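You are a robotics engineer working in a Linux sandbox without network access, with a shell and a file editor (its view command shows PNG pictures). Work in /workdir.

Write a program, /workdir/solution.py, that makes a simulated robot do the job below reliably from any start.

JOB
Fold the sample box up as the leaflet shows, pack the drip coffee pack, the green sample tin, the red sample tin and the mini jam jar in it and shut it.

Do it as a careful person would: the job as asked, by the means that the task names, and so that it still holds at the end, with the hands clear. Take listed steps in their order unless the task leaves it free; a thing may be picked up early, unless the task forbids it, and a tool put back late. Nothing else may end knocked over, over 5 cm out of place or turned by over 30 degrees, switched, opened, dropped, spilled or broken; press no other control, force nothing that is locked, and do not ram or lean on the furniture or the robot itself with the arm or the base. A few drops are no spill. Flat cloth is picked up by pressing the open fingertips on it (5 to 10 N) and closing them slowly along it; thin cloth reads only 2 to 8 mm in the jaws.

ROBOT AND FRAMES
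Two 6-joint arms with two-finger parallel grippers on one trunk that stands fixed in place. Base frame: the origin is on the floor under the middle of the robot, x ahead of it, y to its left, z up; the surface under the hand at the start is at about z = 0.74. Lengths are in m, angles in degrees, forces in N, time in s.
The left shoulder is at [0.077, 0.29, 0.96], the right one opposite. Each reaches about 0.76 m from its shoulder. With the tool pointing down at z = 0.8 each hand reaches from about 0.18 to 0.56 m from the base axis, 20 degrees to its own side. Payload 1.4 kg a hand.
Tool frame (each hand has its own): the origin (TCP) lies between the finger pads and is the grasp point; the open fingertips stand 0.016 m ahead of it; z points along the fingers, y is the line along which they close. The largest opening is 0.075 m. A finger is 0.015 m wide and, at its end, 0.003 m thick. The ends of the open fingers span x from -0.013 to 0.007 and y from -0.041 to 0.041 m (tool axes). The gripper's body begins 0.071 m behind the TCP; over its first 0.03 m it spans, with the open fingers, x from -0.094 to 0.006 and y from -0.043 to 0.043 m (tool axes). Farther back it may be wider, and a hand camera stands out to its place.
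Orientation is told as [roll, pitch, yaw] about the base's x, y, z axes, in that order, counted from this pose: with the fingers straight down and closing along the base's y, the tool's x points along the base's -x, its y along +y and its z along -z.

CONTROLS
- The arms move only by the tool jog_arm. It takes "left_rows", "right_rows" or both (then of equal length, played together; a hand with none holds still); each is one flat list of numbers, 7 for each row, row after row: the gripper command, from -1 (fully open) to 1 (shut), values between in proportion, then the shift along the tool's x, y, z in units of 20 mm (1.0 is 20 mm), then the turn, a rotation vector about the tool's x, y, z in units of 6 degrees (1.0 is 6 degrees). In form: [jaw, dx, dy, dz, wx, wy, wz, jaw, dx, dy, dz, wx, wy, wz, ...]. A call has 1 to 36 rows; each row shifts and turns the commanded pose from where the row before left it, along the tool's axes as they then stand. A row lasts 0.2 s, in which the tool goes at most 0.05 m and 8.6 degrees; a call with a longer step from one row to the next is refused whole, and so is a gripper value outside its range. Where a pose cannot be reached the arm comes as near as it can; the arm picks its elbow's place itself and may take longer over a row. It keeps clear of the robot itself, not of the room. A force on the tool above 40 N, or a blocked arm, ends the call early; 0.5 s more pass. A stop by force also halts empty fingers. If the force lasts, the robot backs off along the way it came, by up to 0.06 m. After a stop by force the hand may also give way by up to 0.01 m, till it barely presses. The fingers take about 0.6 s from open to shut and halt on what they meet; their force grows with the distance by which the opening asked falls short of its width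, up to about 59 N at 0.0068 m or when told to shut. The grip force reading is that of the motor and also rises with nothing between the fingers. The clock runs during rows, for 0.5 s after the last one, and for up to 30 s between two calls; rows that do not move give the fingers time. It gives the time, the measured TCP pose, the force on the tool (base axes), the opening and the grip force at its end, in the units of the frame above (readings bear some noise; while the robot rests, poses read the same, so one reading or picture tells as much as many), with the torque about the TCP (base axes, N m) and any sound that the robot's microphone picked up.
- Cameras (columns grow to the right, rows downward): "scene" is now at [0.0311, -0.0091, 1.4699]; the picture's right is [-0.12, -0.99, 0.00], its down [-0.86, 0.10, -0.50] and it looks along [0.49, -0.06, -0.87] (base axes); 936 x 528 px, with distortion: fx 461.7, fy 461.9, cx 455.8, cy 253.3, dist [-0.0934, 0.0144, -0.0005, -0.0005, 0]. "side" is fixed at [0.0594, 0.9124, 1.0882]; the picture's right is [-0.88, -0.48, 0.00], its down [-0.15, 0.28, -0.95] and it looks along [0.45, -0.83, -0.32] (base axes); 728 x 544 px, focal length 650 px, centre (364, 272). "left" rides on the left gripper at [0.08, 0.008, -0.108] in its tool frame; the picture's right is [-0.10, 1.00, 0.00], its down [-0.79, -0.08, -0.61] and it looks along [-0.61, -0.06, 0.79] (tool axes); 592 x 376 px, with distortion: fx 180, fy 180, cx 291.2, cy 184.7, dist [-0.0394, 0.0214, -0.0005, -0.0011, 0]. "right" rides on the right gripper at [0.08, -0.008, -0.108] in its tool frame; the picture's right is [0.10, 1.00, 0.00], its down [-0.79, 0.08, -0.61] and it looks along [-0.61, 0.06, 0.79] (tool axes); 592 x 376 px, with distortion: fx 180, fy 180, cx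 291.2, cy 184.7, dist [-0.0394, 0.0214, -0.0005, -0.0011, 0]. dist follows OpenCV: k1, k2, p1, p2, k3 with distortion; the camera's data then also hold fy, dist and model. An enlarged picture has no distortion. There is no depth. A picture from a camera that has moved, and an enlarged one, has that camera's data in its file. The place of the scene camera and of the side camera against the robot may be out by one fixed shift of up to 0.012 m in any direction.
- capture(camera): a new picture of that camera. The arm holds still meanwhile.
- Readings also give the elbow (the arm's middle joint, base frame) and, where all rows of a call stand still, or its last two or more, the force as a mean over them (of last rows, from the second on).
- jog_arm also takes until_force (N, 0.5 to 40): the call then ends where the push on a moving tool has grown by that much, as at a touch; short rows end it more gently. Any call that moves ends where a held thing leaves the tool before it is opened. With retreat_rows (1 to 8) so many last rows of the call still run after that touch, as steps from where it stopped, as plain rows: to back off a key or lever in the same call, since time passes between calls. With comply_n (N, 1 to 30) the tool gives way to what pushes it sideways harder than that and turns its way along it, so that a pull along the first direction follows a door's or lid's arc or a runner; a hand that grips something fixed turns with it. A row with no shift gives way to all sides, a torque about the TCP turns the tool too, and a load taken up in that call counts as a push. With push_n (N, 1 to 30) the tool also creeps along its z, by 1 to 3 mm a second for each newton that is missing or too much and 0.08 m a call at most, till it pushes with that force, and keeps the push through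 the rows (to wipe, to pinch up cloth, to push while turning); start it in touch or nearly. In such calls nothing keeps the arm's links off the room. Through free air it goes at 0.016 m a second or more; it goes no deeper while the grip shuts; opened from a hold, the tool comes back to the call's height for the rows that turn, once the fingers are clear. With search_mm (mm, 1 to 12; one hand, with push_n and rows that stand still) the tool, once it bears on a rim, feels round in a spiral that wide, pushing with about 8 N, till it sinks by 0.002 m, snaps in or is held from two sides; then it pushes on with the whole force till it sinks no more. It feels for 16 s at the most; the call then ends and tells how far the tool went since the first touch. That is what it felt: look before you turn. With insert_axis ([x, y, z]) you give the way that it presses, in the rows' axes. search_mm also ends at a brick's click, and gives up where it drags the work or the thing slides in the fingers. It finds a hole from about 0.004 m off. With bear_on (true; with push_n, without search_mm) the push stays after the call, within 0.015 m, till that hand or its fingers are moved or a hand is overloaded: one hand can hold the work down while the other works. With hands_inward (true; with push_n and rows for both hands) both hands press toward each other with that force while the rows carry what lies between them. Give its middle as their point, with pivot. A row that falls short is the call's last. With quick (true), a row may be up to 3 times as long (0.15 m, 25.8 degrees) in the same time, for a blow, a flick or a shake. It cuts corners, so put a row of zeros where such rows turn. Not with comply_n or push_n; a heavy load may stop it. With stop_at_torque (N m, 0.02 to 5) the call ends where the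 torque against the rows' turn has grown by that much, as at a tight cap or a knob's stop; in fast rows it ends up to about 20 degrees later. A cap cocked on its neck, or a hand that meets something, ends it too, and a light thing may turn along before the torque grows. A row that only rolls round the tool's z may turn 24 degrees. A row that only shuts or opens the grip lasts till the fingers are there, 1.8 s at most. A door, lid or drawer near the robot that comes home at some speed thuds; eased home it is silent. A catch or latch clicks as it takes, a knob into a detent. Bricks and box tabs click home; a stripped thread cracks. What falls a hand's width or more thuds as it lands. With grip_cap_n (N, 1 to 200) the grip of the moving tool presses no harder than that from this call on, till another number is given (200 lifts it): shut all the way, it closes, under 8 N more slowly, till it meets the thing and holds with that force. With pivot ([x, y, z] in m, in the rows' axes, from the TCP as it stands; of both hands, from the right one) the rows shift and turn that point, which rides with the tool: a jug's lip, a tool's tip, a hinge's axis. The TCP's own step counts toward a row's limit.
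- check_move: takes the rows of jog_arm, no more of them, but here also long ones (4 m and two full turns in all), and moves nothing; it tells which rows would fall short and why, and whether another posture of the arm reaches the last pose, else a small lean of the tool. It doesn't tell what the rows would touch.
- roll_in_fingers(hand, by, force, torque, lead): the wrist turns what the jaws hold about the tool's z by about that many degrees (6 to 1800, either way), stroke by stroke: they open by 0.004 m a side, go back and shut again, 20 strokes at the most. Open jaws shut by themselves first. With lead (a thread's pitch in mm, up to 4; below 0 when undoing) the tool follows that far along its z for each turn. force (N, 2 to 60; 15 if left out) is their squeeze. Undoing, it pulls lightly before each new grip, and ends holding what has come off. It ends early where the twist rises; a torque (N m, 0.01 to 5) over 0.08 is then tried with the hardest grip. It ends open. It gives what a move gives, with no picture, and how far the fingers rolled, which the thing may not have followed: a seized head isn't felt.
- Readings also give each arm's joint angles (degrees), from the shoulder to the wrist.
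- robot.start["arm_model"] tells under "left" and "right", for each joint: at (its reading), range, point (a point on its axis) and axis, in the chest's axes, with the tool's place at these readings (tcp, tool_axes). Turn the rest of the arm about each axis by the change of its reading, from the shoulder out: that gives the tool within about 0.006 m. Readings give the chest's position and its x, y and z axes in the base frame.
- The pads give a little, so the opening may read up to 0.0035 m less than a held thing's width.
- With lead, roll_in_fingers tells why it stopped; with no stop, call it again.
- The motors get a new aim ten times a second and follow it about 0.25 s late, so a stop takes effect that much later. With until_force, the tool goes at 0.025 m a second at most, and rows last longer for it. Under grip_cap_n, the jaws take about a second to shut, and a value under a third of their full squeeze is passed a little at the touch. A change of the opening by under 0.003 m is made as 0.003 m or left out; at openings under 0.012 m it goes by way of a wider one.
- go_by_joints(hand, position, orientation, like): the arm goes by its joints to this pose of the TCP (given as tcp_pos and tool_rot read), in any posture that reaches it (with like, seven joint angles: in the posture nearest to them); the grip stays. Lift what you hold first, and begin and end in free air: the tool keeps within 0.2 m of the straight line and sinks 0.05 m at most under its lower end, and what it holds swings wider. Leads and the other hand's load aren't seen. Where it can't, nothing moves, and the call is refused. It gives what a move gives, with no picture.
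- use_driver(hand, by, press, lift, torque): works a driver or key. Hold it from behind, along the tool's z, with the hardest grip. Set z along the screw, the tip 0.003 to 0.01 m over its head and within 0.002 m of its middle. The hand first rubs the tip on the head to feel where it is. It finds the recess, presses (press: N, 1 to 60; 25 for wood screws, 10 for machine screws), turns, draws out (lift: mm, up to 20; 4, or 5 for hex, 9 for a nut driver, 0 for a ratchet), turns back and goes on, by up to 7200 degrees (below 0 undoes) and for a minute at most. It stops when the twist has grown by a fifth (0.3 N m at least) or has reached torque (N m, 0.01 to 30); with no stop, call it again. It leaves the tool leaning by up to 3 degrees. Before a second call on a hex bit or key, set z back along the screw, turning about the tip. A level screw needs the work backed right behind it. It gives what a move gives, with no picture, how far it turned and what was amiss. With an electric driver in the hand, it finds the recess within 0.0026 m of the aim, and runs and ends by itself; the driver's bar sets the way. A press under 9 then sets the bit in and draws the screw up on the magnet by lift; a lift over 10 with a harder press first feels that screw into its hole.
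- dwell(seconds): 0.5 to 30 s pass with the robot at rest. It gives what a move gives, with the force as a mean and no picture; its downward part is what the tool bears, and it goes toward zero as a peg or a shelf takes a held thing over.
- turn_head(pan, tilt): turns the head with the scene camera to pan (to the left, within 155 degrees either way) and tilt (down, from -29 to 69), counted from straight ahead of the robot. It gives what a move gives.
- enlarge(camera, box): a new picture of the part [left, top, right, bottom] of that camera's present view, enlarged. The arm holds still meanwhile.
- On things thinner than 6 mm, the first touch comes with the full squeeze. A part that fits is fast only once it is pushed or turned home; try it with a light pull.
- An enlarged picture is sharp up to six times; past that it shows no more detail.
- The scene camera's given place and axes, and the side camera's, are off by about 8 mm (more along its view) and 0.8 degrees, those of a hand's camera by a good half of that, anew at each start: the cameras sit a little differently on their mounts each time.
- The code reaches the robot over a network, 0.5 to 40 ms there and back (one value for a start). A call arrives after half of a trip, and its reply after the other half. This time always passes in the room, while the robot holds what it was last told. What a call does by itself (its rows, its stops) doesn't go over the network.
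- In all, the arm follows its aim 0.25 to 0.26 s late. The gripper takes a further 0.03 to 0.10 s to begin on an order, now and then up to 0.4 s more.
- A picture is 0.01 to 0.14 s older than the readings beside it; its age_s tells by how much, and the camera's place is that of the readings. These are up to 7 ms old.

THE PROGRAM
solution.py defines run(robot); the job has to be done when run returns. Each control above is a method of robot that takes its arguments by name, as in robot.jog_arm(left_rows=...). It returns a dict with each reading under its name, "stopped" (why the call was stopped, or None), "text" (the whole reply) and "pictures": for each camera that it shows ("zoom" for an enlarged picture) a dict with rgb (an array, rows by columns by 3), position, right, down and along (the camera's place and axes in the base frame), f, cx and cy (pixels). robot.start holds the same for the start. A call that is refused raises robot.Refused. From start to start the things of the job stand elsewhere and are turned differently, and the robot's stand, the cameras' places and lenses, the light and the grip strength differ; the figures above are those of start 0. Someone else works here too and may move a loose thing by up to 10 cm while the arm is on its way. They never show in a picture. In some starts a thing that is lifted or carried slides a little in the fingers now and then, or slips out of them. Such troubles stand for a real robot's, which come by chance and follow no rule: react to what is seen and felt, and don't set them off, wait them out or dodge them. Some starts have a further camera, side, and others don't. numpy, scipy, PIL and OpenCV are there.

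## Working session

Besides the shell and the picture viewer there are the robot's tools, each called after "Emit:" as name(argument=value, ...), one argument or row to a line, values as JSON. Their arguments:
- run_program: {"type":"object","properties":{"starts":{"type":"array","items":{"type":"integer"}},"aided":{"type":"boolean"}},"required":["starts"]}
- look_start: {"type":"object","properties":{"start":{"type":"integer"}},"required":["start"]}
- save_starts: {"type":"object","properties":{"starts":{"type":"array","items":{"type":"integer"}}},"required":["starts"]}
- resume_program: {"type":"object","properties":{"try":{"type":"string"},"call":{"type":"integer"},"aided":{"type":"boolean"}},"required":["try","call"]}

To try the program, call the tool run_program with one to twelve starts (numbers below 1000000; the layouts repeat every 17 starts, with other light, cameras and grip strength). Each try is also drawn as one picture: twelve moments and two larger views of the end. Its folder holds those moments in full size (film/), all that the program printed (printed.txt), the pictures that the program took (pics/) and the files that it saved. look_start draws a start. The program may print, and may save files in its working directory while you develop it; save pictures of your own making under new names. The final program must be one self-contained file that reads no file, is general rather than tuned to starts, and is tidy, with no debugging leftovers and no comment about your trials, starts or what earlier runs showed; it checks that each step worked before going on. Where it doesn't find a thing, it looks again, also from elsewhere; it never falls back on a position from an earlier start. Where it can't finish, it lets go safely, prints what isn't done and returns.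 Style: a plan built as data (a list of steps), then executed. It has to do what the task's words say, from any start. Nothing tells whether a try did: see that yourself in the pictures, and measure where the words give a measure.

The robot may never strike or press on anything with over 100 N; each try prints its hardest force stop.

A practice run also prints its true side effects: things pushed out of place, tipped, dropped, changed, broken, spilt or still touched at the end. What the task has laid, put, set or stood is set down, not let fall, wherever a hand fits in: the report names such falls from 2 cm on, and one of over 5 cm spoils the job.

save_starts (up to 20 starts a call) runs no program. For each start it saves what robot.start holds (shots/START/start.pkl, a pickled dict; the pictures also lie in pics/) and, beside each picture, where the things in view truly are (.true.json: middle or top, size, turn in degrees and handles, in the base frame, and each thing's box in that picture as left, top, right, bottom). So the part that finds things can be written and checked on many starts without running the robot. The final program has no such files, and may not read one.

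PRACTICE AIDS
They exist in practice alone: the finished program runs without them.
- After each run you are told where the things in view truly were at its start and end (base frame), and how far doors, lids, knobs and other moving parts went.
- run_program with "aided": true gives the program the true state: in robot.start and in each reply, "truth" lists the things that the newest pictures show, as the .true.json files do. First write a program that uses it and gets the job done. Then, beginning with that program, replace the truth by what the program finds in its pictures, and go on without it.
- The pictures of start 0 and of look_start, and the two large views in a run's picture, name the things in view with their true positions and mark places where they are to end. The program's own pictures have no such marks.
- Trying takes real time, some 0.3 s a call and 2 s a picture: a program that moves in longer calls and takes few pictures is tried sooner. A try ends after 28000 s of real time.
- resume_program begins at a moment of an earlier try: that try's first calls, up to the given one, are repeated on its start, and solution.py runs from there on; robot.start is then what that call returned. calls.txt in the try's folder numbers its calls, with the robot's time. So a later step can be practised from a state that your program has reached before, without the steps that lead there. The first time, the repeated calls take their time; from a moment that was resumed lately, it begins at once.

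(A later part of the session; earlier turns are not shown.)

```bash
cd /workdir; for s in 1 7 12; do echo "--- $s"; awk '/ shut the lid /,0' runs/119_start$s/log.txt | cut -c1-170 | sed 's/L=8[89] R=8[89] LFe=90 RFe=90//;s/F=90 T=8[01] I=[0-9]*//' | head -42; done
```

```text
--- 1
890 == 22 shut the lid (call 698, real 1053) [0.373 0.070 y-4 t0 L=89 R=90 LFe=90 RFe=90 LBe=93 RBe=92  Fl=62 LW=83 RW=87]
899   fit [-3.6  0.1] 0 err [ -2.3 -10.4] -0.4  (0.1s)
909   fit [ 0.5 -1.5] 0 err [ -1.8 -11.9] -0.4 B=-0/0 Lid=1/-0 (0.9s)
933   fit [0.1 2.9] 0 err [-1.6 -9.9] -0.3 B=26/0 Lid=-1/10 (0.8s)
960   fit [-3.4 -1.4] 0 err [ -5.  -10.3] -0.2 Lid=63/62 Fl=51/51 LFe=84/90 (0.8s)
975   fit [ 3.6 -0.9] -0 err [ -2.5 -10.2] -0.3 Lid=84/82 Fl=91/96 LW=78/88 (0.7s)
990   fit [ 0.  -0.2] 0 err [ -2.5 -10.4] -0.3 Lid=96/94 Fl=66/86 LFe=84/90 (0.8s)
992   fit [0.5 0.2] 0 err [ -2.  -10.2] -0.2 Lid=97/94 Fl=87/86 LFe=84/90 (0.8s)
1013   fit [ 3.9 -5.2] 2 err [ -2.1 -10.4] -0.4 Lid=97/94 Fl=67/85 (0.8s)
1015   fit [-0.2 -0.1] -0 err [ -2.3 -10.5] -0.4 Lid=97/94 Fl=67/85 (0.8s)
1018   fit [-0.5 -1.5] 0 err [ -2.8 -12. ] -0.3 Lid=93/94 Fl=74/85 (0.8s)
1018 FAILED Trouble('the lid is stuck') [('shut_lid', 1826), ('tuck_flap', 1782)] [0.378 0.064 y-2 t0 L=90 R=90 LFe=90 RFe=90 LBe=91 RBe=92  B=88 Lid=94 Fl=
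1031   fit [-1.9  2.3] 0 err [-4.6 -9.8] -0.2 Fl=71/85 LW=82/88 (0.1s)
1037   fit [2.9 9.4] -1 err [-4.7 -7.4] -0.9 B=89/88 Lid=95/95 Fl=71/85 LW=82/88 (0.8s)
1041 FAILED IndexError('tuple index out of range') [('shut_lid', 1821), ('swing_lid', 1756), ('insist', 813), ('move', 799)] [0.381 0.071 y-2 t0 L=90 R=90 LFe=90 RFe=90 L
--- 7
953 == 22 shut the lid (call 747, real 1104) [0.383 0.055 y-15 t0 L=89 R=90 LFe=90 RFe=90 LBe=87 RBe=95  Fl=55 LW=88 RW=89]
961   fit [-1.8 -3.6] -0 err [-3.   2.7] 0.1 F=82/90 LBe=93/87 (0.1s)
965    !! row 4 (row 4: the arm would meet the robot's body hold_down
972   fit [ 2.  -1.2] 0 err [-1.   1.6] 0.1 F=83/90 B=2/0 Lid=-1/-0 (0.8s)
996   fit [2.3 2.7] -0 err [1.3 4.3] 0.0 B=29/25 Lid=-4/10 Fl=55/47 (0.9s)
1015    !! row 2 (row 2: the arm would meet the robot's body swing_lid
1024   fit [-16.3 -21.6] 0 err [-2.   2.6] 0.1 Lid=62/66 Fl=17/-6 (2.5s)
1045   fit [ 2.4 28.4] -1 err [-3.6  3. ] 0.3 Lid=88/88 Fl=11/-6 (0.8s)
1049   fit [-1.4  0.9] 0 err [-5.   3.9] 0.4 Lid=72/77 Fl=13/-6 (0.8s)
1063   fit [13.4 27.8] -3 err [-3.6  3.6] 0.5 Lid=86/87 Fl=10/-6 (0.8s)
1066   fit [0.  0.9] 0 err [-3.6  4.5] 0.6 Lid=86/87 Fl=15/-6 (0.6s)
1070   fit [-0.7 -1.9] -0 err [-4.3  2.5] 0.5 Lid=69/74 Fl=87/-6 (0.7s)
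1084   fit [ 8.6 15.4] -3 err [-6.7 -6.1] 0.3 Lid=87/85 Fl=73/-6 (0.7s)
1110   fit [3.3 9.8] -0 err [-3.4  3.7] 0.3 Lid=79/80 Fl=95/-6 (0.8s)
1112   fit [ 0.2 -0.5] -0 err [-3.2  3.2] 0.3 Lid=79/80 Fl=87/-6 LFe=83/90 (0.7s)
1142   fit [ 2.3 -2.4] -1 err [-3.9  2.8] -0.4 Lid=75/79 Fl=87/-6 LFe=82/90 (0.7s)
1144   fit [-0.7 -0.7] 0 err [-4.7  2.1] -0.3 B=93/86 Lid=75/79 Fl=87/-6 LFe=81/90 (0.7s)
1147   fit [ 1.8 -0.3] -0 err [-2.9  1.8] -0.5 Lid=72/76 Fl=91/-6 LFe=81/90 (0.7s)
1162   fit [12.6 20.6] -3 err [-4.2 -2.6] 0.4 Lid=87/87 Fl=70/-6 LFe=81/90 (0.8s)
1202   fit [1.4 6.4] 0 err [-3.8  3.8] 0.5 Lid=93/81 Fl=71/-6 LFe=80/90 (2.4s)
1210   fit [3.6 1. ] -0 err [-0.2  4.8] 0.2 B=90/53 Lid=93/57 Fl=71/-6 RBe=95/89 LFe=81/90 (0.4s)
1210 FAILED Trouble('the lid does not stay shut') [('shut_lid', 1831)] [0.415 0.138 y-26 t0  LBe=88 RBe=89  B=53 Lid=57 Fl=-6 LW=88 R
1222   fit FAILED [0.415 0.138 y-26 t0  LBe=88 RBe=89  B=53 Lid=57 Fl=-6 LW=88 RW=89]
1224   fit FAILED [0.415 0.138 y-26 t0  LBe=88 RBe=89  B=53 Lid=57 Fl=-6 LW=88 RW=89]
1226   fit [-0.4  0.2] 0 err [-0.7  5. ] 0.4 B=90/53 Lid=93/57 Fl=71/-6 RBe=95/89 LFe=82/90 (0.4s)
1229   fit FAILED [0.415 0.138 y-26 t0  LBe=88 RBe=89  B=53 Lid=57 Fl=-6 LW=88 RW=89]
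1232   fit [-0.4 -0.2] -0 err [-1.   4.8] 0.3 B=90/53 Lid=93/57 Fl=71/-6 RBe=95/89 LFe=83/90 (0.4s)
1235   fit [-0.3  0.1] -0 err [-1.3  4.9] 0.3 B=90/53 Lid=94/57 Fl=72/-6 RBe=95/89 (0.5s)
1242   fit [ 3.4 -2.7] -0 err [2.1 2.2] -0.1 B=54/53 Lid=56/57 Fl=72/-6 RBe=95/89 (2.8s)
1247 FAILED IndexError('tuple index out of range') [('shut_lid', 1821), ('swing_lid', 1756), ('insist', 813), ('move', 799)] [0.415 0.138 y-26 t0  
--- 12
826 == 22 shut the lid (call 638, real 958) [0.387 0.063 y-16 t0  LBe=89 RBe=93  Fl=54 LW=88 RW=88]
834   fit [0.5 0.2] 0 err [-2.2 -2.2] 0.8  (0.1s)
842   fit [-2.2  0.8] -0 err [-4.4 -1.4] 0.8 T=74/80 B=0/0 Lid=-0/-0 (0.9s)
865   fit [1.  3.6] 0 err [-2.4  1.2] 1.1 B=27/26 Lid=-2/11 Fl=54/47 (0.9s)
893   fit [-0.5 -4.9] 0 err [-2.8 -2.7] 1.2 Lid=62/63 Fl=49/48 (0.8s)
910   fit [ 5.8 -4.3] -1 err [-1. -2.] 0.6 Lid=85/85 Fl=99/94 (0.7s)
926   fit [0.8 0.2] 0 err [-0.3 -1.9] 0.7 T=74/80 Lid=96/93 Fl=70/86 (0.7s)
932   fit [-0.9 -1. ] -0 err [-1.2 -2.8] 0.4 T=74/80 Fl=70/86 (0.1s)
932 == 23 end (call 714, real 1100) [0.390 0.058 y-16 t0 L=90 R=90 LFe=90 RFe=90 LBe=90 RBe=93  B=88 Lid=93 Fl=86 LW=88 RW=88]
```

```bash
cd /workdir; cat src/e_move.py
```

```text
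# ---------------------------------------------------------------------- moving the box

def blend(first, second, share):
    return Box(first.centre + share * (second.centre - first.centre), first.yaw + share * (second.yaw - first.yaw), first.angle)


def swept(stops):
    """Corners of the box all along a way through these stops."""
    return np.vstack([np.vstack(blend(a, b, share).outlines())
                      for a, b in zip(stops, stops[1:]) for share in np.linspace(0, 1, 9)])


def work_pose(job, ideal, far_side, near_side, turning=4):
    """The pose nearest to the ideal (x, y, yaw) in which the points `far_side` are clear
    of the leaflet, `near_side` is not too close to the left shoulder and the right front
    corner not too far from the right one."""
    def misfit(change):
        pose = ideal + change * scale
        box = Box(pose, pose[2])
        room = job.room.read(job.room.from_leaflet, [box.at(*point) for point in far_side])
        stretch = np.linalg.norm((box.at(0.107, -0.126) - job.right.arm.points[0])[:2]) * (turning > 1)
        lack = np.r_[0.012 - room, 0.318 - box.at(*near_side)[0], stretch - 0.553]
        return np.r_[change, np.maximum(lack, 0) / 0.002]

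    scale = np.array([0.01, 0.02, turning])
    pose = ideal + scale * least_squares(misfit, np.full(3, 0.1), diff_step=0.01).x
    return Box(pose, pose[2], job.box.angle)


def way_to(job, goal):
    """Stops on the way to a goal that keep the box off the leaflet."""
    def room(stops):
        return min(job.room.read(job.room.from_leaflet, swept(stops)).min(), 0.008)

    ways = [[job.box, blend(job.box, goal, 0.5), goal] for _ in range(4)]
    for k, way in enumerate(ways):
        way[1].centre[0] -= 0.02 * k
    return max(ways, key=room)


def shift_box(job, goal, press=17):
    """Slide the flat blank to a goal under the left hand's fingertips; this cannot turn it."""
    hand = job.left

    def on_base(box, force=NONE):
        return Aim(box.at(0, 0.01, HALF), box.axes @ tool(0, 0, -90), force=force)

    for _ in range(6):
        job.watch(hand, lambda box: on_base(box).raised(0.08))
        goal.yaw = job.box.yaw
        if job.box.near(goal, 0.015, 1):
            return
        drag = press * (0.55 * unit(goal.centre - job.box.centre) - Z)
        hand.insist(on_base(job.box).raised(0.008), on_base(job.box, -press * Z).but(rows=3))
        hand.move(*[hand.bearable(on_base(box, drag)) for box in way_to(job, goal)], step=0.015, rest=2)
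        hand.insist(hand.here(width=OPEN, force=-press * Z))
        reached = hand.here(width=OPEN)
        hand.insist(reached, reached.raised(0.03), rest=0)
        job.box = Box(reached.tip - goal.axes @ [0, 0.01, 0], goal.yaw, job.box.angle)
    raise Trouble("the blank does not slide into place")


def steer_box(job, goal):
    """Bring the box to a goal, holding it by its right wall."""
    hand = job.left

    def astride(box, width=0.04, **more):
        plane = Plane(box, "right wall")
        return Aim(plane.at(0.002, 0.028), plane.axes(0), width, **more)

    for attempt in range(7):
        job.watch(hand, lambda box: astride(box).raised(0.05))
        if job.box.near(goal, 0.006 + 0.001 * attempt, 2 + 0.4 * attempt):
            return
        goal.angle = job.box.angle
        hand.insist(astride(job.box))
        hand.insist(astride(job.box, 0.003, squeeze=OPEN, rows=3), rest=5, grip=18)
        hand.insist(*[astride(box, 0.003, squeeze=OPEN).raised(0.002) for box in way_to(job, goal)[1:]], step=0.015, swing=4)
        hand.settle(0.003)
        hand.insist(astride(goal, rows=4), astride(goal).raised(0.04), rest=0)
        job.box = goal.copy()
    raise Trouble("the box does not move into place")


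def bring_back(job):
    """If the box has strayed from its station, put it back there; tells whether it had."""
    flat = job.box.angle["right wall"] < 60
    if job.box.near(job.station, *((0.045, 180) if flat else (0.014, 5))) or job.box.angle["back wall"] + job.box.angle["lid"] > 15:
        return False
    (shift_box if flat else steer_box)(job, job.station)
    return True


def folding_pose(job, yaw=0, turning=4):
    """Where the walls are folded."""
    corners = [(0.15, 0), (0.14, 0.134), (0.14, -0.134), (0.085, -0.185), (0.124, 0.255), (0.066, 0.32)]
    return work_pose(job, (0.41, 0.15, yaw), corners, (-0.0865, 0), turning)


def first_pose(job):
    """Where the blank can be slid without turning."""
    return folding_pose(job, job.box.yaw, 0.01)


def move_box(job, pose):
    job.station = pose(job)
    (shift_box if job.box.angle["right wall"] < 60 else steer_box)(job, job.station)


# ------------------------------------------------------------------ moving the samples

LEANS = (0, -10, -20, -30, -38)     # of the hand as it takes a sample


def find_samples(job, wanted=None):
    """Find samples with the scene camera, turning the head if need be."""
    missing = list(wanted or job.samples)
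    for attempt in range(3):
        if attempt:
            job.link.call("turn_head", pan=job.pan - (20 if attempt == 1 else 0), tilt=62)
        view = job.stand_back()
        missing = [sample for sample in missing if not spot_sample(view, sample, job.room)]
        if not missing and attempt != 1:
            return
    raise Trouble(f"the {missing[0].name} is not to be seen")


def grasp(place, yaw, lean, width):
    """The aim that has the finger pads about a sample."""
    axes = tool(0, lean, yaw)
    return Aim(place + 0.011 * Z + 0.008 * axes[:, 2] * [1, 1, 0], axes, width)


def choose_grasp(job, sample, put, leans):
    """Yaw and lean for taking a sample such that `put(yaw, lean)` can follow, or None."""
    others = [other for other in job.samples if other is not sample]
    yaws = range(-60, 121, 15) if sample.round else [(sample.yaw + 90) % 180 - 90 + k for k in (-180, 0, 180)]
    choices = []
    for yaw in yaws:
        for lean in leans:
            aim = grasp(sample.place, yaw, lean, OPEN)
            fingers = aim.tip + np.array([(x, y, 0) for x in (0.007, -0.015, -0.035) for y in (-0.045, 0.045)]) @ aim.axes.T
            camera = aim.tcp + aim.axes @ BULK[0]
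            gaps = [min(other.gap(fingers).min(), max(other.gap(camera) - 0.025, camera[2] - TABLE - 0.06)) for other in others]
            turning = np.degrees(np.linalg.norm(between(aim.axes, put(yaw, lean).axes)))
            choices.append((abs(lean) / 10 + abs(yaw - 30) / 90 + turning / 90 + max(0, 0.012 - min(gaps)) / 0.003, yaw, lean))
    for _, yaw, lean in sorted(choices):
        aims = [grasp(sample.place, yaw, lean, OPEN), put(yaw, lean)]
        if abs(yaw) < 150 and job.right.can(*aims, *[aim.raised(0.08) for aim in aims]):
            return yaw, lean
    return None


def sight_sample(job, sample, reach):
    """Measure a sample's place with the right hand's camera; tells whether it was near the expected."""
    view, expected = job.look(job.right), sample.place
    if fit_sample(view, sample, reach) < 0.75:
        if not spot_sample(view, sample, job.room):
            find_samples(job, [sample])
        return False
    return np.linalg.norm(sample.place - expected) < reach


def holds(hand, sample):
    return abs(hand.width - sample.size[1] + 0.002) < 0.007


def take(job, sample, put, leans):
    """Grip a sample; returns the yaw and lean of the grip."""
    hand = job.right
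    for _ in range(6):
        choice = choose_grasp(job, sample, put, leans)
        if choice is None:
            return None
        yaw, lean = choice
        turned = yaw - sample.yaw
        hand.travel(grasp(sample.place, yaw, lean, OPEN).raised(0.07))
        if not sight_sample(job, sample, 0.024):
            continue
        hand.insist(grasp(sample.place, sample.yaw + turned, lean, OPEN).raised(0.032))
        if not sight_sample(job, sample, 0.008):
            continue
        aim = grasp(sample.place, sample.yaw + turned, lean, OPEN)
        hand.insist(aim.raised(0.028))
        hand.settle(0.003)
        hand.insist(aim, step=0.015)
        if hand.tip()[2] < aim.tip[2] + 0.012:
            hand.settle(0.003)
            hand.move(aim.but(width=sample.size[1], squeeze=OPEN, rows=3), rest=6, grip=sample.grip)
            if holds(hand, sample):
                return sample.yaw + turned, lean
        hand.insist(aim.but(rows=3), aim.raised(0.07))
    raise Trouble(f"the {sample.name} cannot be gripped")


def carry(job, sample, put, leans, height):
    """Take a sample and set it down at the aim `put(yaw, lean)`; tells whether it got there."""
    hand = job.right
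    choice = take(job, sample, put, leans)
    if choice is None:
        return False
    offset = (hand.tip() - grasp(sample.place, *choice, 0).tip) @ hand.axes[:, 0]
    start, hand.trim = hand.aim, np.zeros(6)

    def goal():
        aim = put(*choice)
        return aim.but(tip=aim.tip + offset * aim.axes[:, 0] * [1, 1, 0], width=start.width, squeeze=OPEN)

    arrived = hand.move(start.raised(height), goal().raised(height), step=0.025) or hand.move(goal().raised(height))
    if arrived and holds(hand, sample):
        if height > 0.06:
            job.box = fit_box([job.overview(), job.look(hand)], job.box, ()) or job.box
            hand.insist(goal().raised(height))
        hand.settle()
        hand.move(goal().raised(0.008), step=0.015)
    if not holds(hand, sample):
        hand.insist(hand.here(tip=hand.aim.tip + 0.02 * Z, width=OPEN))
        find_samples(job, [sample])
        return False
    hand.settle()
    hand.insist(goal().but(force=-3 * Z, rows=3))
    free = hand.here(width=start.width + 0.008, rows=4)
    hand.trim = np.zeros(6)
    hand.insist(free, free.raised(0.02).but(rows=3), free.raised(0.07), step=0.02)
    sample.place = put(*choice).tip - grasp(NONE, 0, 0, 0).tip - 0.008 * free.axes[:, 2] * [1, 1, 0]
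    sample.yaw += angles_of(put(*choice).axes)[2] - choice[0]
    return True


def clear_work_place(job):
    """Set aside the samples that stand where the blank and the hands have to go, or too far off."""
    pose = folding_pose(job)
    way = swept(way_to(job, first_pose(job)) + [pose])

    def clear(sample, place):
        x, y, _ = pose.of(place)
        return ((y < -0.36 - sample.radius or x > 0.17 + sample.radius)
                and np.linalg.norm((way - place)[:, :2], axis=1).min() > sample.radius + 0.035
                and np.linalg.norm(place[:2] - job.right.arm.points[0, :2]) < 0.51)

    def cost(sample, place):
        gap = min(other.gap(place) for other in job.samples if other is not sample) - sample.radius
        edge = job.room.read(job.room.from_rim, [place])[0] - sample.radius
        return max(0, 0.035 - gap) / 0.003 + max(0, 0.03 - edge) / 0.002 + np.linalg.norm(place - sample.place) / 0.2

    for _ in range(10):
        waiting = [sample for sample in job.samples if not clear(sample, sample.place)]
        if not waiting:
            job.park(job.right)
            return
        sample = min(waiting, key=lambda s: s.place[0] + s.place[1])
        spots = [spot for spot in table_grid((0.29, 0.56), (-0.44, -0.15), 0.01).reshape(-1, 3) if clear(sample, spot + 0.012 * (X + Y))]
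        for spot in sorted(spots, key=partial(cost, sample))[:60:6]:
            def put(yaw, lean):
                return grasp(spot, yaw if sample.round else 0, lean, OPEN)

            if choose_grasp(job, sample, put, LEANS):
                carry(job, sample, put, LEANS, 0.045)
                break
        else:
            raise Trouble(f"the {sample.name} cannot be set aside")
    raise Trouble("the work place does not get clear")
```

```bash
cd /workdir && wc -l src/*.py && cat src/h_lid.py
```

```text
  241 src/a_model.py
  249 src/b_sight.py
  124 src/b_things.py
  334 src/c_hand.py
  132 src/d_job.py
  264 src/e_move.py
  155 src/f_fold.py
  201 src/g_front.py
  194 src/h_lid.py
   45 src/z_plan.py
 1939 total


# ---------------------------------------------------------------------------- packing

def packing_pose(job):
    """Where the lid's edges are folded and the box is packed."""
    corners = [(0.137, 0.145), (0.137, 0.265), (0.07, 0.325), (0.09, 0.0)]
    return work_pose(job, (0.385, 0.06, -15), corners, (-0.0815, 0.205))


def is_packed(job, sample):
    """Whether the right hand's camera shows the sample standing in its place in the box."""
    x, y, yaw, leans = sample.slot
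    if np.abs(job.box.of(sample.place)[:2]).max() > 0.08:
        return False
    job.watch(job.right, lambda box: grasp(box.at(x, y, HALF), box.yaw + yaw, leans[0], 0.06).raised(0.075))
    sample.place = job.box.at(x, y, HALF)
    if fit_sample(job.look(job.right), sample, 0.02) > 0.7:
        corners = job.box.of(sample.solid(sample.yaw) + sample.place)
        return bool((np.abs(corners[:, :2] - (0, 0.003)) < (0.079, 0.066)).all())
    find_samples(job, [sample])
    return False


def pack(job, name):
    """Put a sample in its place in the box."""
    sample = next(sample for sample in job.samples if sample.name == name)
    x, y, yaw, leans = sample.slot

    def put(_, lean):
        return grasp(job.box.at(x, y, HALF), job.box.yaw + yaw, lean, OPEN)

    job.park(job.left)
    for _ in range(6):
        if is_packed(job, sample):
            return
        if not job.box.near(job.station, 0.014, 5):
            job.park(job.right)
            bring_back(job)
            job.park(job.left)
        carry(job, sample, put, leans, 0.072)
    raise Trouble(f"the {name} does not get into the box")


# ---------------------------------------------------------------------------- the lid

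class Lid:
    """Aims about the lid, for the angles `back` of the back wall and `lid` of the lid's own crease."""

    def __init__(self, box, along=0.0):
        self.plane, self.flap = Plane(box, "back wall", along), np.clip(box.angle["flap"], 45, 68)

    @staticmethod
    def spot(back, lid, reach, gap=0.0):
        """A place on the lid's outer face."""
        return 0.0505 * ray(back) + reach * ray(back + lid) - gap * ray(back + lid + 90)

    def pinching(self, back, lid, pull=0, reach=0.021, width=0.003, squeeze=OPEN, **more):
        """The flap lies between the left hand's fingers."""
        plane, total = self.plane, back + lid
        flap = total + np.interp(total, (0, 30), (self.flap, 47))
        return Aim(plane.at(*self.spot(back, lid, 0.1483) + reach * ray(flap)), plane.axes(flap - 90, -min(28, 12 + 0.3 * total)),
                   width, 0, plane.way(*pull * ray(total + 60)), squeeze=squeeze, **more)

    def pushing(self, back, lid, reach, tilt, push, gap=0.003):
        """The left hand's closed fingers push the lid."""
        plane = self.plane
        return Aim(plane.at(*self.spot(back, lid, reach, gap)), plane.axes(-tilt, np.interp(tilt, (15, 30), (-15, -28))), 0, 0,
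                   plane.way(*push * ray(back + lid + 90)))

    def tucking(self, y, push=0, tilt=17, z=0.063):
        """The upright back of the right hand's closed fingers meets the flap's edge."""
        return Aim(self.plane.at(y - 0.079, z), self.plane.axes(tilt, -12), 0, 0, self.plane.way(push, 0))


def look_at_lid(job):
    """Measure the lid from behind; returns the angles of its two creases."""
    job.watch(job.left, lambda box: Lid(box).pushing(20, 0, 0.22, 40, 0), {"back wall": (0, 95), "lid": (0, 95)})
    return job.box.angle["back wall"], job.box.angle["lid"]


def hold_box(job):
    """Hold the box down by a tin in it, leaning out of the lid's way."""
    tin = next(sample for sample in job.samples if sample.name == "green tin")
    hold_down(job, job.right, (*tin.slot[:2], HALF + tin.size[2]), turn(X, 45) @ tool(0, -10, 0), 0, 11)


def crease_back_wall(job):
    """Pull the lid up by its flap, till it stays high enough for a finger to get under it."""
    hand = job.left
    for _ in range(5):
        back, lid = look_at_lid(job)
        if back + lid > 22:
            return back, lid
        aims = Lid(job.box)
        hand.insist(aims.pinching(back, lid, 0, 0.065, 0.03, 0))
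        hand.settle(0.003)
        hand.insist(aims.pinching(back, lid, 0, 0.021, 0.03, 0), step=0.015)
        hand.settle(0.003)
        hand.insist(aims.pinching(back, lid, rows=3), rest=5, grip=12)
        hand.trim = np.zeros(6)
        hand.insist(*[aims.pinching(angle, 5, 2) for angle in np.linspace(back + 8, 65, 6)], step=0.025)
        job.link.wait(4)
        free = partial(aims.pinching, 30, 3, 0, width=0.06, squeeze=0)
        hand.insist(aims.pinching(50, 4, 1), aims.pinching(34, 3), free(rows=3), free(reach=0.085), rest=0)
        job.box.angle["back wall"] = 32
    raise Trouble("the back wall does not come up")


def swing_lid(job, back, lid):
    """Push the back wall up and the lid over, till the flap hangs above the front wall."""
    hand, aims = job.left, Lid(job.box)
    under = aims.pushing(back, lid, 0.115, 48, 0, 0.05)
    under.tip[2] = max(under.tip[2], TABLE + 0.02)
    hand.insist(under.but(tip=under.tip + aims.plane.way(0.06, 0)), under)
    hand.trim = np.zeros(6)
    raising = [(15, 25, 0.11, 52, 1.5), (30, 25, 0.095, 54, 2), (46, 25, 0.07, 54, 2.5), (62, 25, 0.045, 52, 3.2),
               (78, 22, 0.04, 48, 3.5), (90, 18, 0.04, 45, 3.5)]
    hand.insist(*[aims.pushing(*row) for row in raising if row[0] + row[1] > back + lid + 5], step=0.025)
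    job.link.wait(4)
    offset = hand.follow([aims.pushing(90, angle, reach, 42, push) for angle, reach, push in
                          ((14, 0.075, 2.5), (16, 0.125, 2), (26, 0.128, 2.2), (34, 0.125, 1.8))], tolerance=0.005, most=0.015, tries=2)
    job.link.wait(3)
    held = job.right.aim.raised(0)
    job.right.insist(held, held.but(tip=held.tip - 0.05 * held.axes[:, 2]), held.but(tip=held.tip + aims.plane.way(-0.12, 0.06)), rest=0)
    hand.follow([aims.pushing(90, *row, 1.7) for row in ((45, 0.118, 38), (56, 0.108, 34), (66, 0.097, 30))],
                offset, 0.003, 0.015, tries=2)


def look_at_flap(job):
    """Measure the lid and its flap from beside the front wall."""
    job.watch(job.right, lambda box: Lid(box, -0.01).tucking(-0.135, 0, 22, 0.07), {"lid": (44, 97), "flap": (15, 110)})
    return job.box.angle["lid"], job.box.angle["flap"]


def lower_lid(job, angle, push, offset=NONE):
    return job.left.follow([Lid(job.box).pushing(90, angle, 0.075, 35, push)], offset, 0.003, 0.015, tries=2)


def tuck_flap(job):
    """Guide the flap in behind the front wall as the lid comes down."""
    hand, offset = job.right, lower_lid(job, 64, 3)
    job.box.angle.update({"back wall": 90, "lid": 64})
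    if not 50 < look_at_flap(job)[0] < 76 or job.box.angle["back wall"] < 78:
        raise Trouble("the lid is stuck")
    offset = lower_lid(job, 64, 3.5, offset)
    tucking = Lid(job.box, -0.01).tucking
    hand.insist(tucking(-0.112, 0, 12))
    hand.settle(0.003)
    hand.trim = np.zeros(6)
    lead = hand.follow([tucking(*row) for row in ((-0.096, 1, 12), (-0.084, 2, 12), (-0.073, 2.5, 15), (-0.063, 2.8, 18))],
                       tolerance=0.003, most=0.012, tries=2)
    offset = lower_lid(job, 70, 5, offset)
    hand.follow([tucking(-0.063, 2.8, 19)], lead, 0.003, 0.012, tries=2)
    lower_lid(job, 80, 4, lower_lid(job, 76, 5, offset))
    hand.insist(tucking(-0.085), tucking(-0.13, z=0.07), rest=0)
    job.box.angle["lid"] = 85


def press_lid(job, seconds):
    """Press the lid home, then lift the finger a little; tells whether the lid stays down."""
    pushing = Lid(job.box).pushing
    job.left.insist(pushing(90, 90, 0.075, 30, 8).but(rows=4))
    job.link.wait(seconds)
    job.left.insist(pushing(90, 90, 0.075, 30, 0), pushing(90, 68, 0.075, 35, 0))
    job.link.wait(5)
    lid, flap = look_at_flap(job)
    return lid > 85 and flap > 68


def is_shut(job):
    """Whether the scene camera sees the outline of a shut box, and card all over it."""
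    view = job.stand_back()
    job.box = fit_box([view], job.box, ()) or job.box
    hull = np.zeros_like(view.card)
    cv2.fillConvexPoly(hull, cv2.convexHull(view.project(np.vstack(job.box.outlines())).round().astype(np.int32)), 1)
    card = cv2.morphologyEx(view.card, cv2.MORPH_CLOSE, np.ones((7, 7))) & cv2.dilate(hull, np.ones((25, 25)))
    return (card & hull).sum() > 0.85 * (card | hull).sum()


def shut_lid(job):
    job.park(job.right)
    hold_box(job)
    swing_lid(job, *crease_back_wall(job))
    tuck_flap(job)
    for attempt in range(6):
        lid, flap = look_at_flap(job)
        if lid < 76 or flap < 68:
            tuck_flap(job)
        elif press_lid(job, 5 + 5 * attempt):
            break
    job.left.insist(*[Lid(job.box).pushing(90, angle, 0.085, tilt, 0) for angle, tilt in ((55, 36), (30, 42), (0, 45))], rest=0)
    if not is_shut(job):
        raise Trouble("the lid does not stay shut")
```

```bash
cd /workdir && cat src/z_plan.py && cat src/d_job.py && cat dev/tail.py
```

```text
# --------------------------------------------------------------------------- the plan

PLAN = [
    ("find the flat box", find_blank),
    ("calibrate the left arm", partial(calibrate, side="left")),
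    ("calibrate the right arm", partial(calibrate, side="right")),
    ("find the samples", find_samples),
    ("clear the work place", clear_work_place),
    ("lay the blank out", partial(move_box, pose=first_pose)),
    ("fold the right wall up", partial(fold, name="right wall", goal=72, top=138)),
    ("set the box straight", partial(move_box, pose=folding_pose)),
    ("fold the left wall up", partial(fold, name="left wall", goal=72, top=138, lean=-15)),
    ("fold the back ears in", fold_back_ears),
    ("fold the front ears in", fold_front_ears),
    ("crease the wall top", partial(fold, name="wall top", goal=15, top=85, along=-0.01, lean=-11, last_roll=31)),
    ("close the front wall", close_front_wall),
    ("set the box for packing", partial(move_box, pose=packing_pose)),
    ("check the back ears", check_back_ears),
    ("fold the flap up", partial(fold, name="flap", goal=48, top=112, lean=-10)),
    ("fold the right wing up", partial(fold, name="right wing", goal=82, top=150)),
    ("fold the left wing up", partial(fold, name="left wing", goal=82, top=150, lean=-15)),
    ("pack the coffee pack", partial(pack, name="coffee pack")),
    ("pack the green tin", partial(pack, name="green tin")),
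    ("pack the red tin", partial(pack, name="red tin")),
    ("pack the jam jar", partial(pack, name="jam jar")),
    ("shut the lid", shut_lid),
]


def run(robot):
    job = Job(robot)
    for number, (name, step) in enumerate(PLAN):
        for _ in range(3):
            try:
                step(job)
                break
            except (Trouble, robot.Refused) as trouble:
                print(f"Trouble with '{name}': {trouble}")
                job.clear_hands()
        else:
            print("Not done:", "; ".join(name for name, _ in PLAN[number:]))
            return
    print("The box is folded, packed and shut.")

# ------------------------------------------------------------------ looking at the work

class Job:
    """The robot, and what is known about the things before it."""

    def __init__(self, robot):
        self.link = Link(robot)
        self.left, self.right = self.hands = [Hand(self.link, name) for name in HANDS]
        self.box = Box((0.4, 0.15), 0)
        self.samples = samples()
        self.head_error = (NONE, NONE)
        self.table = self.room = self.pan = self.station = None

    def park(self, hand, wide=False):
        """Take a hand out of the other's way or, if `wide`, out of the scene camera's too."""
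        side = 1 if hand is self.left else -1
        place = (0.25, 0.46 * side, 0.96) if wide else (0.27, 0.15 + 0.33 * side, 0.92)
        if np.linalg.norm(hand.tip() - place) > 0.04:
            hand.rise(0.12)
            hand.swing_to(Aim(np.array(place), tool(), hand.width))

    def clear_hands(self):
        """Stop pressing, let go, draw the fingers back and take both hands away."""
        for hand in self.hands:
            with suppress(Trouble, self.link.robot.Refused):
                hand.trim = np.zeros(6)
                free = hand.here(width=min(OPEN, hand.width + 0.02), rows=4)
                hand.insist(free, hand.drawn_in(free.but(tip=free.tip - 0.04 * free.axes[:, 2] + 0.02 * Z)))
            with suppress(Trouble, self.link.robot.Refused):
                self.park(hand, wide=True)

    def overview(self):
        """A picture of the scene camera, whose own error is taken out."""
        view = View(self.link.picture("scene"), self.table)
        view.nudge(*self.head_error)
        view.sway = (0.004, 0.2)
        for solid in self.left.solids() + self.right.solids():
            view.hide(solid, 2)
        self.table = view.classify().table
        return view

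    def look(self, hand):
        """A picture of one hand's camera, with the other hand left out."""
        return hand.look((self.right if hand is self.left else self.left).solids())

    def stand_back(self):
        """A picture of the scene camera with both hands out of its way."""
        for hand in self.hands:
            self.park(hand, wide=True)
        return self.overview()

    def watch(self, hand, pose, unsure=()):
        """Bring a hand to the aim `pose(box)` and measure the box and the `unsure` creases from there."""
        for attempt in range(4):
            hand.travel(hand.drawn_in(pose(self.box).raised(0.02 * (attempt % 2))))
            found = fit_box([self.overview(), self.look(hand)], self.box, unsure)
            if found:
                shifted = np.linalg.norm(pose(found).tip - pose(self.box).tip) > 0.03
                self.box = found
                if not shifted:
                    return
            elif attempt:
                self.park(hand, wide=True)
                self.box = fit_box([self.overview()], self.box, unsure) or self.box
        raise Trouble("the box is lost from sight")


def find_blank(job):
    """Find the flat blank; its place in the scene picture fixes the common frame."""
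    for job.pan in (8, 25, -8):
        job.link.call("turn_head", pan=job.pan, tilt=62)
        view = job.stand_back()
        eye, axes = view.eye, view.axes
        search_box(view, job.box, range(-180, 180, 4))
        view.sway = (0.008, 0.8)
        (share,), (count,) = refine([view], job.box, (11, 7, 3, 3))
        if share > 0.7 and count > 120:
            job.head_error = (view.eye - eye, axes @ between(axes, view.axes))
            job.room = Room(view)
            return
    raise Trouble("the flat box is not to be seen")


def calibrate(job, side):
    """Calibrate one arm by pictures of the flat blank from several postures."""
    hand = getattr(job, side)
    y = job.box.centre[1]
    if hand is job.left:
        y = np.clip(y, 0.08, 0.25)
        poses = [(0.40, y + 0.05, tool(0, -10, 0)), (0.39, y + 0.12, tool(30, -15, 0)),
                 (0.39, y - 0.04, tool(-35, -15, 0)), (0.37, y + 0.12, tool(0, -10, 80)),
                 (0.36, y, turn(Y, 25) @ tool(0, -10, -90)), (0.44, y + 0.08, turn(Y, -30) @ tool(0, 0, -90)),
                 (0.38, y + 0.15, tool(0, -5, -60))]
    else:
        y = np.clip(y - 0.13, -0.1, 0.08)
        poses = [(0.39, y, tool(0, -20, 15)), (0.38, y, turn(X, 45) @ tool(0, -28, 0)),
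                 (0.37, y - 0.05, turn(X, -15) @ tool(0, -22, 0)), (0.36, y + 0.04, tool(0, -35, 90)),
                 (0.34, y, turn(Y, -20) @ tool(0, -25, 90)), (0.36, y - 0.03, tool(10, -10, -45)),
                 (0.40, y, tool(20, -25, 45))]
    seen, good = [], []
    hand.arm.offsets, hand.arm.shift, hand.mount = np.zeros(6), np.zeros(3), np.zeros(6)
    for x, y, axes in poses:
        aim = Aim(np.array([x, y, TABLE + 0.115]), axes, 0.04)
        if not hand.can(aim):
            continue
        hand.swing_to(aim)
        hand.move(aim)
        seen.append(hand.look())
        good = [view for view in seen if place_camera(hand, view, job.box, len(good))]
        if good:
            errors = hand.calibrate(good)
    found = fit_box([job.stand_back()], job.box, ())
    if found and not found.near(job.box, 0.005, 1.5):
        job.box = found
        raise Trouble("the blank has been moved")
    if len(good) < 4 or np.median(errors) > 0.003:
        raise Trouble(f"the {side} arm could not be calibrated")


def place_camera(hand, view, box, known):
    """Fit a view's camera to the blank, from the pose that `known` earlier views foretell."""
    doubt = 4.0 if known < 2 else 1.5
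    view.sway, tries = (0.004 * doubt, doubt), []
    for spin in np.radians(doubt) * np.vstack([NONE, np.eye(3), -np.eye(3)]):
        view.eye, view.axes = hand.camera_pose(view.joints, view.mounted)
        view.nudge(NONE, spin)
        (share,), (count,) = refine([view], box.copy(), (34, 22, 14, 8, 4, 2, 2), slide=1e-5)
        tries.append((count, share, view.eye, view.axes))
    count, share, view.eye, view.axes = max(tries, key=lambda t: t[0])
    return share > 0.7 and count > 50



# ============ dev harness ============
import pickle, glob, time, traceback, os, copy
np.set_printoptions(precision=1, suppress=True, linewidth=220)
_log = open('log.txt', 'w'); _views = []; _truth = {}; _J = [None]; _t0 = time.time()
SH = {'left side': 'left wall', 'right side': 'right wall', 'lid flap': 'flap', 'left lid wing': 'left wing', 'right lid wing': 'right wing'}
AB = {'left wall': 'L', 'right wall': 'R', 'left front ear': 'LFe', 'right front ear': 'RFe', 'left back ear': 'LBe', 'right back ear': 'RBe', 'front wall': 'F', 'wall top': 'T', 'inner wall': 'I', 'back wall': 'B', 'lid': 'Lid', 'flap': 'Fl', 'left wing': 'LW', 'right wing': 'RW'}
def log(*a): print(f"{_J[0].link.state['time_s']:.0f}" if _J[0] else '', *a, file=_log, flush=True)
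def _note(r):
    for t in r.get('truth', []):
        n = t['name'].replace('sample box ', ''); n = SH.get(n, n)
        if n == 'sample tin':
            old = [k for k in _truth if k.startswith('tin')]
            n = min(old, key=lambda k: np.linalg.norm(np.subtract(_truth[k]['centre'], t['centre']))) if old else 'tin0'
            if old and len(old) < 2 and np.linalg.norm(np.subtract(_truth[n]['centre'], t['centre'])) > 0.04: n = 'tin1'
        _truth[n] = t
def true_box():
    if 'sample box' not in _truth: return None
    t = _truth['sample box']; b = Box(t['centre'], t['yaw'])
    for k in NAMES[1:]: b.angle[k] = _truth.get(k, {}).get('now', 0.)
    return b
def st(*names):
    b = true_box()
    if b is None: return ''
    return f"[{b.centre[0]:.3f} {b.centre[1]:.3f} y{b.yaw:.0f} t{_truth['sample box']['tilt']} " + ' '.join(f'{v}={b.angle[k]:.0f}' for k, v in AB.items() if v in names or k in names or (not names and abs(b.angle[k]) > 1.5)) + ']'
TRACE = {}; _calls = [0]; _last = ['']
def _call(self, control, _f=Link.call, **kw):
    try: r = _f(self, control, **kw)
    except self.robot.Refused as e: log('   !! refused', control, str(e)[:140]); raise
    _note(r); _calls[0] += 1
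    odd = [str(v) for k, v in r.items() if ('reach' in k or k == 'stopped') and v] + [l for l in r['text'].split('\n') if l.startswith('heard')]
    msg = ' '.join(odd).split(' (the readings')[0].split('; ')[0].replace('the force on the tool passed its limit at', 'force')[:100]
    if odd and not ('would meet' in msg and _last[0] == 'meet'): log('   !!', msg, [f.name for f in traceback.extract_stack() if f.name not in ('move', 'insist', '_call', 'follow')][-1])
    for key, (names, ax) in TRACE.items():
        if key in str(_step[0]) and control == 'jog_arm':
            J = _J[0]; h = J.left if 'left_rows' in kw else J.right; fn = [f.name for f in traceback.extract_stack() if f.name not in ('move', 'insist', '_call', 'follow', 'settle')][-1]
            if fn in ('travel', 'rise', 'hold_down', 'let_go'): continue
            tip = lambda f: (J.box.of(h.tip(f))[ax] * 1000).round().astype(int)
            log('    ', h.name[0], fn[:6], tip(1), tip(-1) if h.width > 0.002 else '', f'w{h.width * 1000:.0f} g{r[h.name + "_grasp_force"]:.0f}', ((true_box().centre - J.box.centre)[:2] * 1000).round().astype(int) if _truth else '', st(*names.split()).split(' t')[-1][:-1])
    _last[0] = 'meet' if 'would meet' in msg else ''
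    return r
Link.call = _call
def _picture(self, camera):
    r = self.robot.capture(camera=camera); _note(r); p = r['pictures'][camera]; _calls[0] += 1; J = _J[0]
    rec = dict(camera=camera, pic={**p, 'rgb': cv2.imencode('.jpg', np.asarray(p['rgb'], np.uint8), [1, 97, cv2.IMWRITE_JPEG_SAMPLING_FACTOR, cv2.IMWRITE_JPEG_SAMPLING_FACTOR_444])[1]}, truth=dict(_truth), fresh=[t['name'] for t in r.get('truth', [])], job=_snap(J, 'room'), step=_step[0])
    with open('views.pkl', 'ab') as f: pickle.dump(rec, f)
    return p
Link.picture = _picture
def _plain(o):
    if isinstance(o, (list, tuple)): return type(o)(_plain(v) for v in o)
    if isinstance(o, dict): return {k: _plain(v) for k, v in o.items()}
    if type(o).__name__ in ('Hand', 'Arm', 'Box', 'Aim', 'Sample', 'Room'): return {'__class__': type(o).__name__, **{k: _plain(v) for k, v in vars(o).items() if k not in ('link', 'tint')}}
    return copy.deepcopy(o)
def _live(o, link):
    if isinstance(o, (list, tuple)): return type(o)(_live(v, link) for v in o)
    if isinstance(o, dict) and '__class__' in o:
        x = object.__new__(globals()[o['__class__']]); vars(x).update({k: _live(v, link) for k, v in o.items() if k != '__class__'})
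        if o['__class__'] == 'Hand': x.link = link
        if o['__class__'] == 'Sample': y = [s for s in samples() if s.name == x.name][0]; vars(y).update({k: v for k, v in vars(x).items() if k not in ('slot', 'grip', 'size', 'neck')}); return y
        return x
    if isinstance(o, dict): return {k: _live(v, link) for k, v in o.items()}
    return o
def _snap(J, *skip):
    d = _plain({k: v for k, v in vars(J).items() if k not in ('link', 'hands') + skip})
    return d, {k: v for k, v in J.link.state.items() if k not in ('pictures', 'truth')}
def _restore(snap, robot):
    J = object.__new__(Job); J.link = Link(robot); J.link.state = {**snap[1], **robot.start}
    vars(J).update(_live(snap[0], J.link)); J.hands = [J.left, J.right]; return J
_step = [0]
def dev_run(robot, stop=99, extra=None, tries=1):
    first = 0
    if robot.start['time_s'] > 0:
        best = None
        for f in sorted(glob.glob('/workdir/runs/*/steps.pkl'))[::-1][:40]:
            if os.path.getsize(f) < 10: continue
            for s in pickle.load(open(f, 'rb')):
                d = abs(s['job'][1]['time_s'] - robot.start['time_s'])
                if d < 2.5 and all(np.allclose(s['job'][1][h + '_tcp_pos'], robot.start[h + '_tcp_pos'], atol=4e-3) for h in HANDS) and (best is None or d < best[0] - 1e-6): best = d, f, s
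        s = best[2]; J = _J[0] = _restore(s['job'], robot); _truth.update(s['truth']); _calls[0] = s['call']
        first = [p[0] for p in PLAN].index(s['name']) if s['name'] in [p[0] for p in PLAN] else s['step']; log('resumed', best[1], s['name'], round(best[0], 2))
    else: J = _J[0] = Job(robot)
    _note(robot.start); steps = []
    for i in range(first, len(PLAN) + 1):
        name = PLAN[i][0] if i < len(PLAN) else 'end'; _step[0] = name
        steps.append(dict(step=i, name=name, job=_snap(J), truth=dict(_truth), call=_calls[0])); pickle.dump(steps, open('steps.pkl', 'wb'))
        log(f'== {i} {name} (call {_calls[0]}, real {time.time() - _t0:.0f})', st())
        if i == len(PLAN) or i >= stop: break
        for k in range(tries):
            try: PLAN[i][1](J); break
            except Exception as e:
                log('FAILED', repr(e), [(f.name, f.lineno) for f in traceback.extract_tb(e.__traceback__)][1:], st())
                if k == tries - 1 or not isinstance(e, (Trouble, robot.Refused)): return
                J.clear_hands()
    if extra: extra(J)
def _cal(self, views, _f=Hand.calibrate):
    e = _f(self, views)
    if len(views) > 6 or e.max() > 0.004: log('cal', self.name, len(views), self.arm.offsets, self.arm.shift * 1000, self.mount[:3] * 1000, np.degrees(self.mount[3:]), e * 1000)
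    return e
Hand.calibrate = _cal
def _fit(view, box, unsure, _f=fit_box):
    with open('views.pkl', 'ab') as f: pickle.dump(dict(fit=len(view), box=_plain(box), unsure=unsure, truth=dict(_truth), step=_step[0]), f)
    t = time.process_time(); b = _f(view, box, unsure); T = true_box()
    if b is None: log('  fit FAILED', st()); return b
    s = f'  fit {(b.centre - box.centre)[:2] * 1000} {b.yaw - box.yaw:.0f}'
    if T: s += f' err {(b.centre - T.centre)[:2] * 1000} {b.yaw - T.yaw:.1f} ' + ' '.join(f'{AB[k]}={b.angle[k]:.0f}/{T.angle[k]:.0f}' for k in NAMES[1:] if k in unsure or abs(b.angle[k] - T.angle[k]) > 6)
    else: s += ' ' + ' '.join(f'{AB[k]}={b.angle[k]:.0f}' for k in unsure)
    log(s, f'({time.process_time() - t:.1f}s)'); return b
fit_box = _fit
def true_sample(s):
    c = [t for k, t in _truth.items() if s.name.split()[-1] in k and 'centre' in t]
    return min(c, key=lambda t: np.linalg.norm(t['centre'][:2] - s.place[:2])) if c else None
def _fs(view, s, reach, twirl=9, _f=fit_sample):
    p = s.place; c = _f(view, s, reach, twirl); t = true_sample(s)
    if c < 0.9 or (t and np.linalg.norm(s.place[:2] - t['centre'][:2]) > 0.02) or (t and t['tilt']) or not t: log(f'  {s.name} {c:.2f} {s.place[:2] * 1000} moved {(s.place - p)[:2] * 1000}', f"err {(s.place[:2] - t['centre'][:2]) * 1000} z{t['centre'][2]} t{t['tilt']}" if t else '')
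    return c
fit_sample = _fs
def _holds(hand, s, _f=holds):
    ok = _f(hand, s)
    if not ok: log('  not held', hand.width)
    return ok
holds = _holds
def mark(name):
    steps = pickle.load(open('steps.pkl', 'rb')); J = _J[0]
    steps.append(dict(step=steps[-1]['step'], name=name, job=_snap(J), truth=dict(_truth), call=_calls[0])); pickle.dump(steps, open('steps.pkl', 'wb'))
    log(f'-- {name} (call {_calls[0]})')
def marked(f):
    def g(*a, **k): mark(f.__name__); return f(*a, **k)
    return g
```

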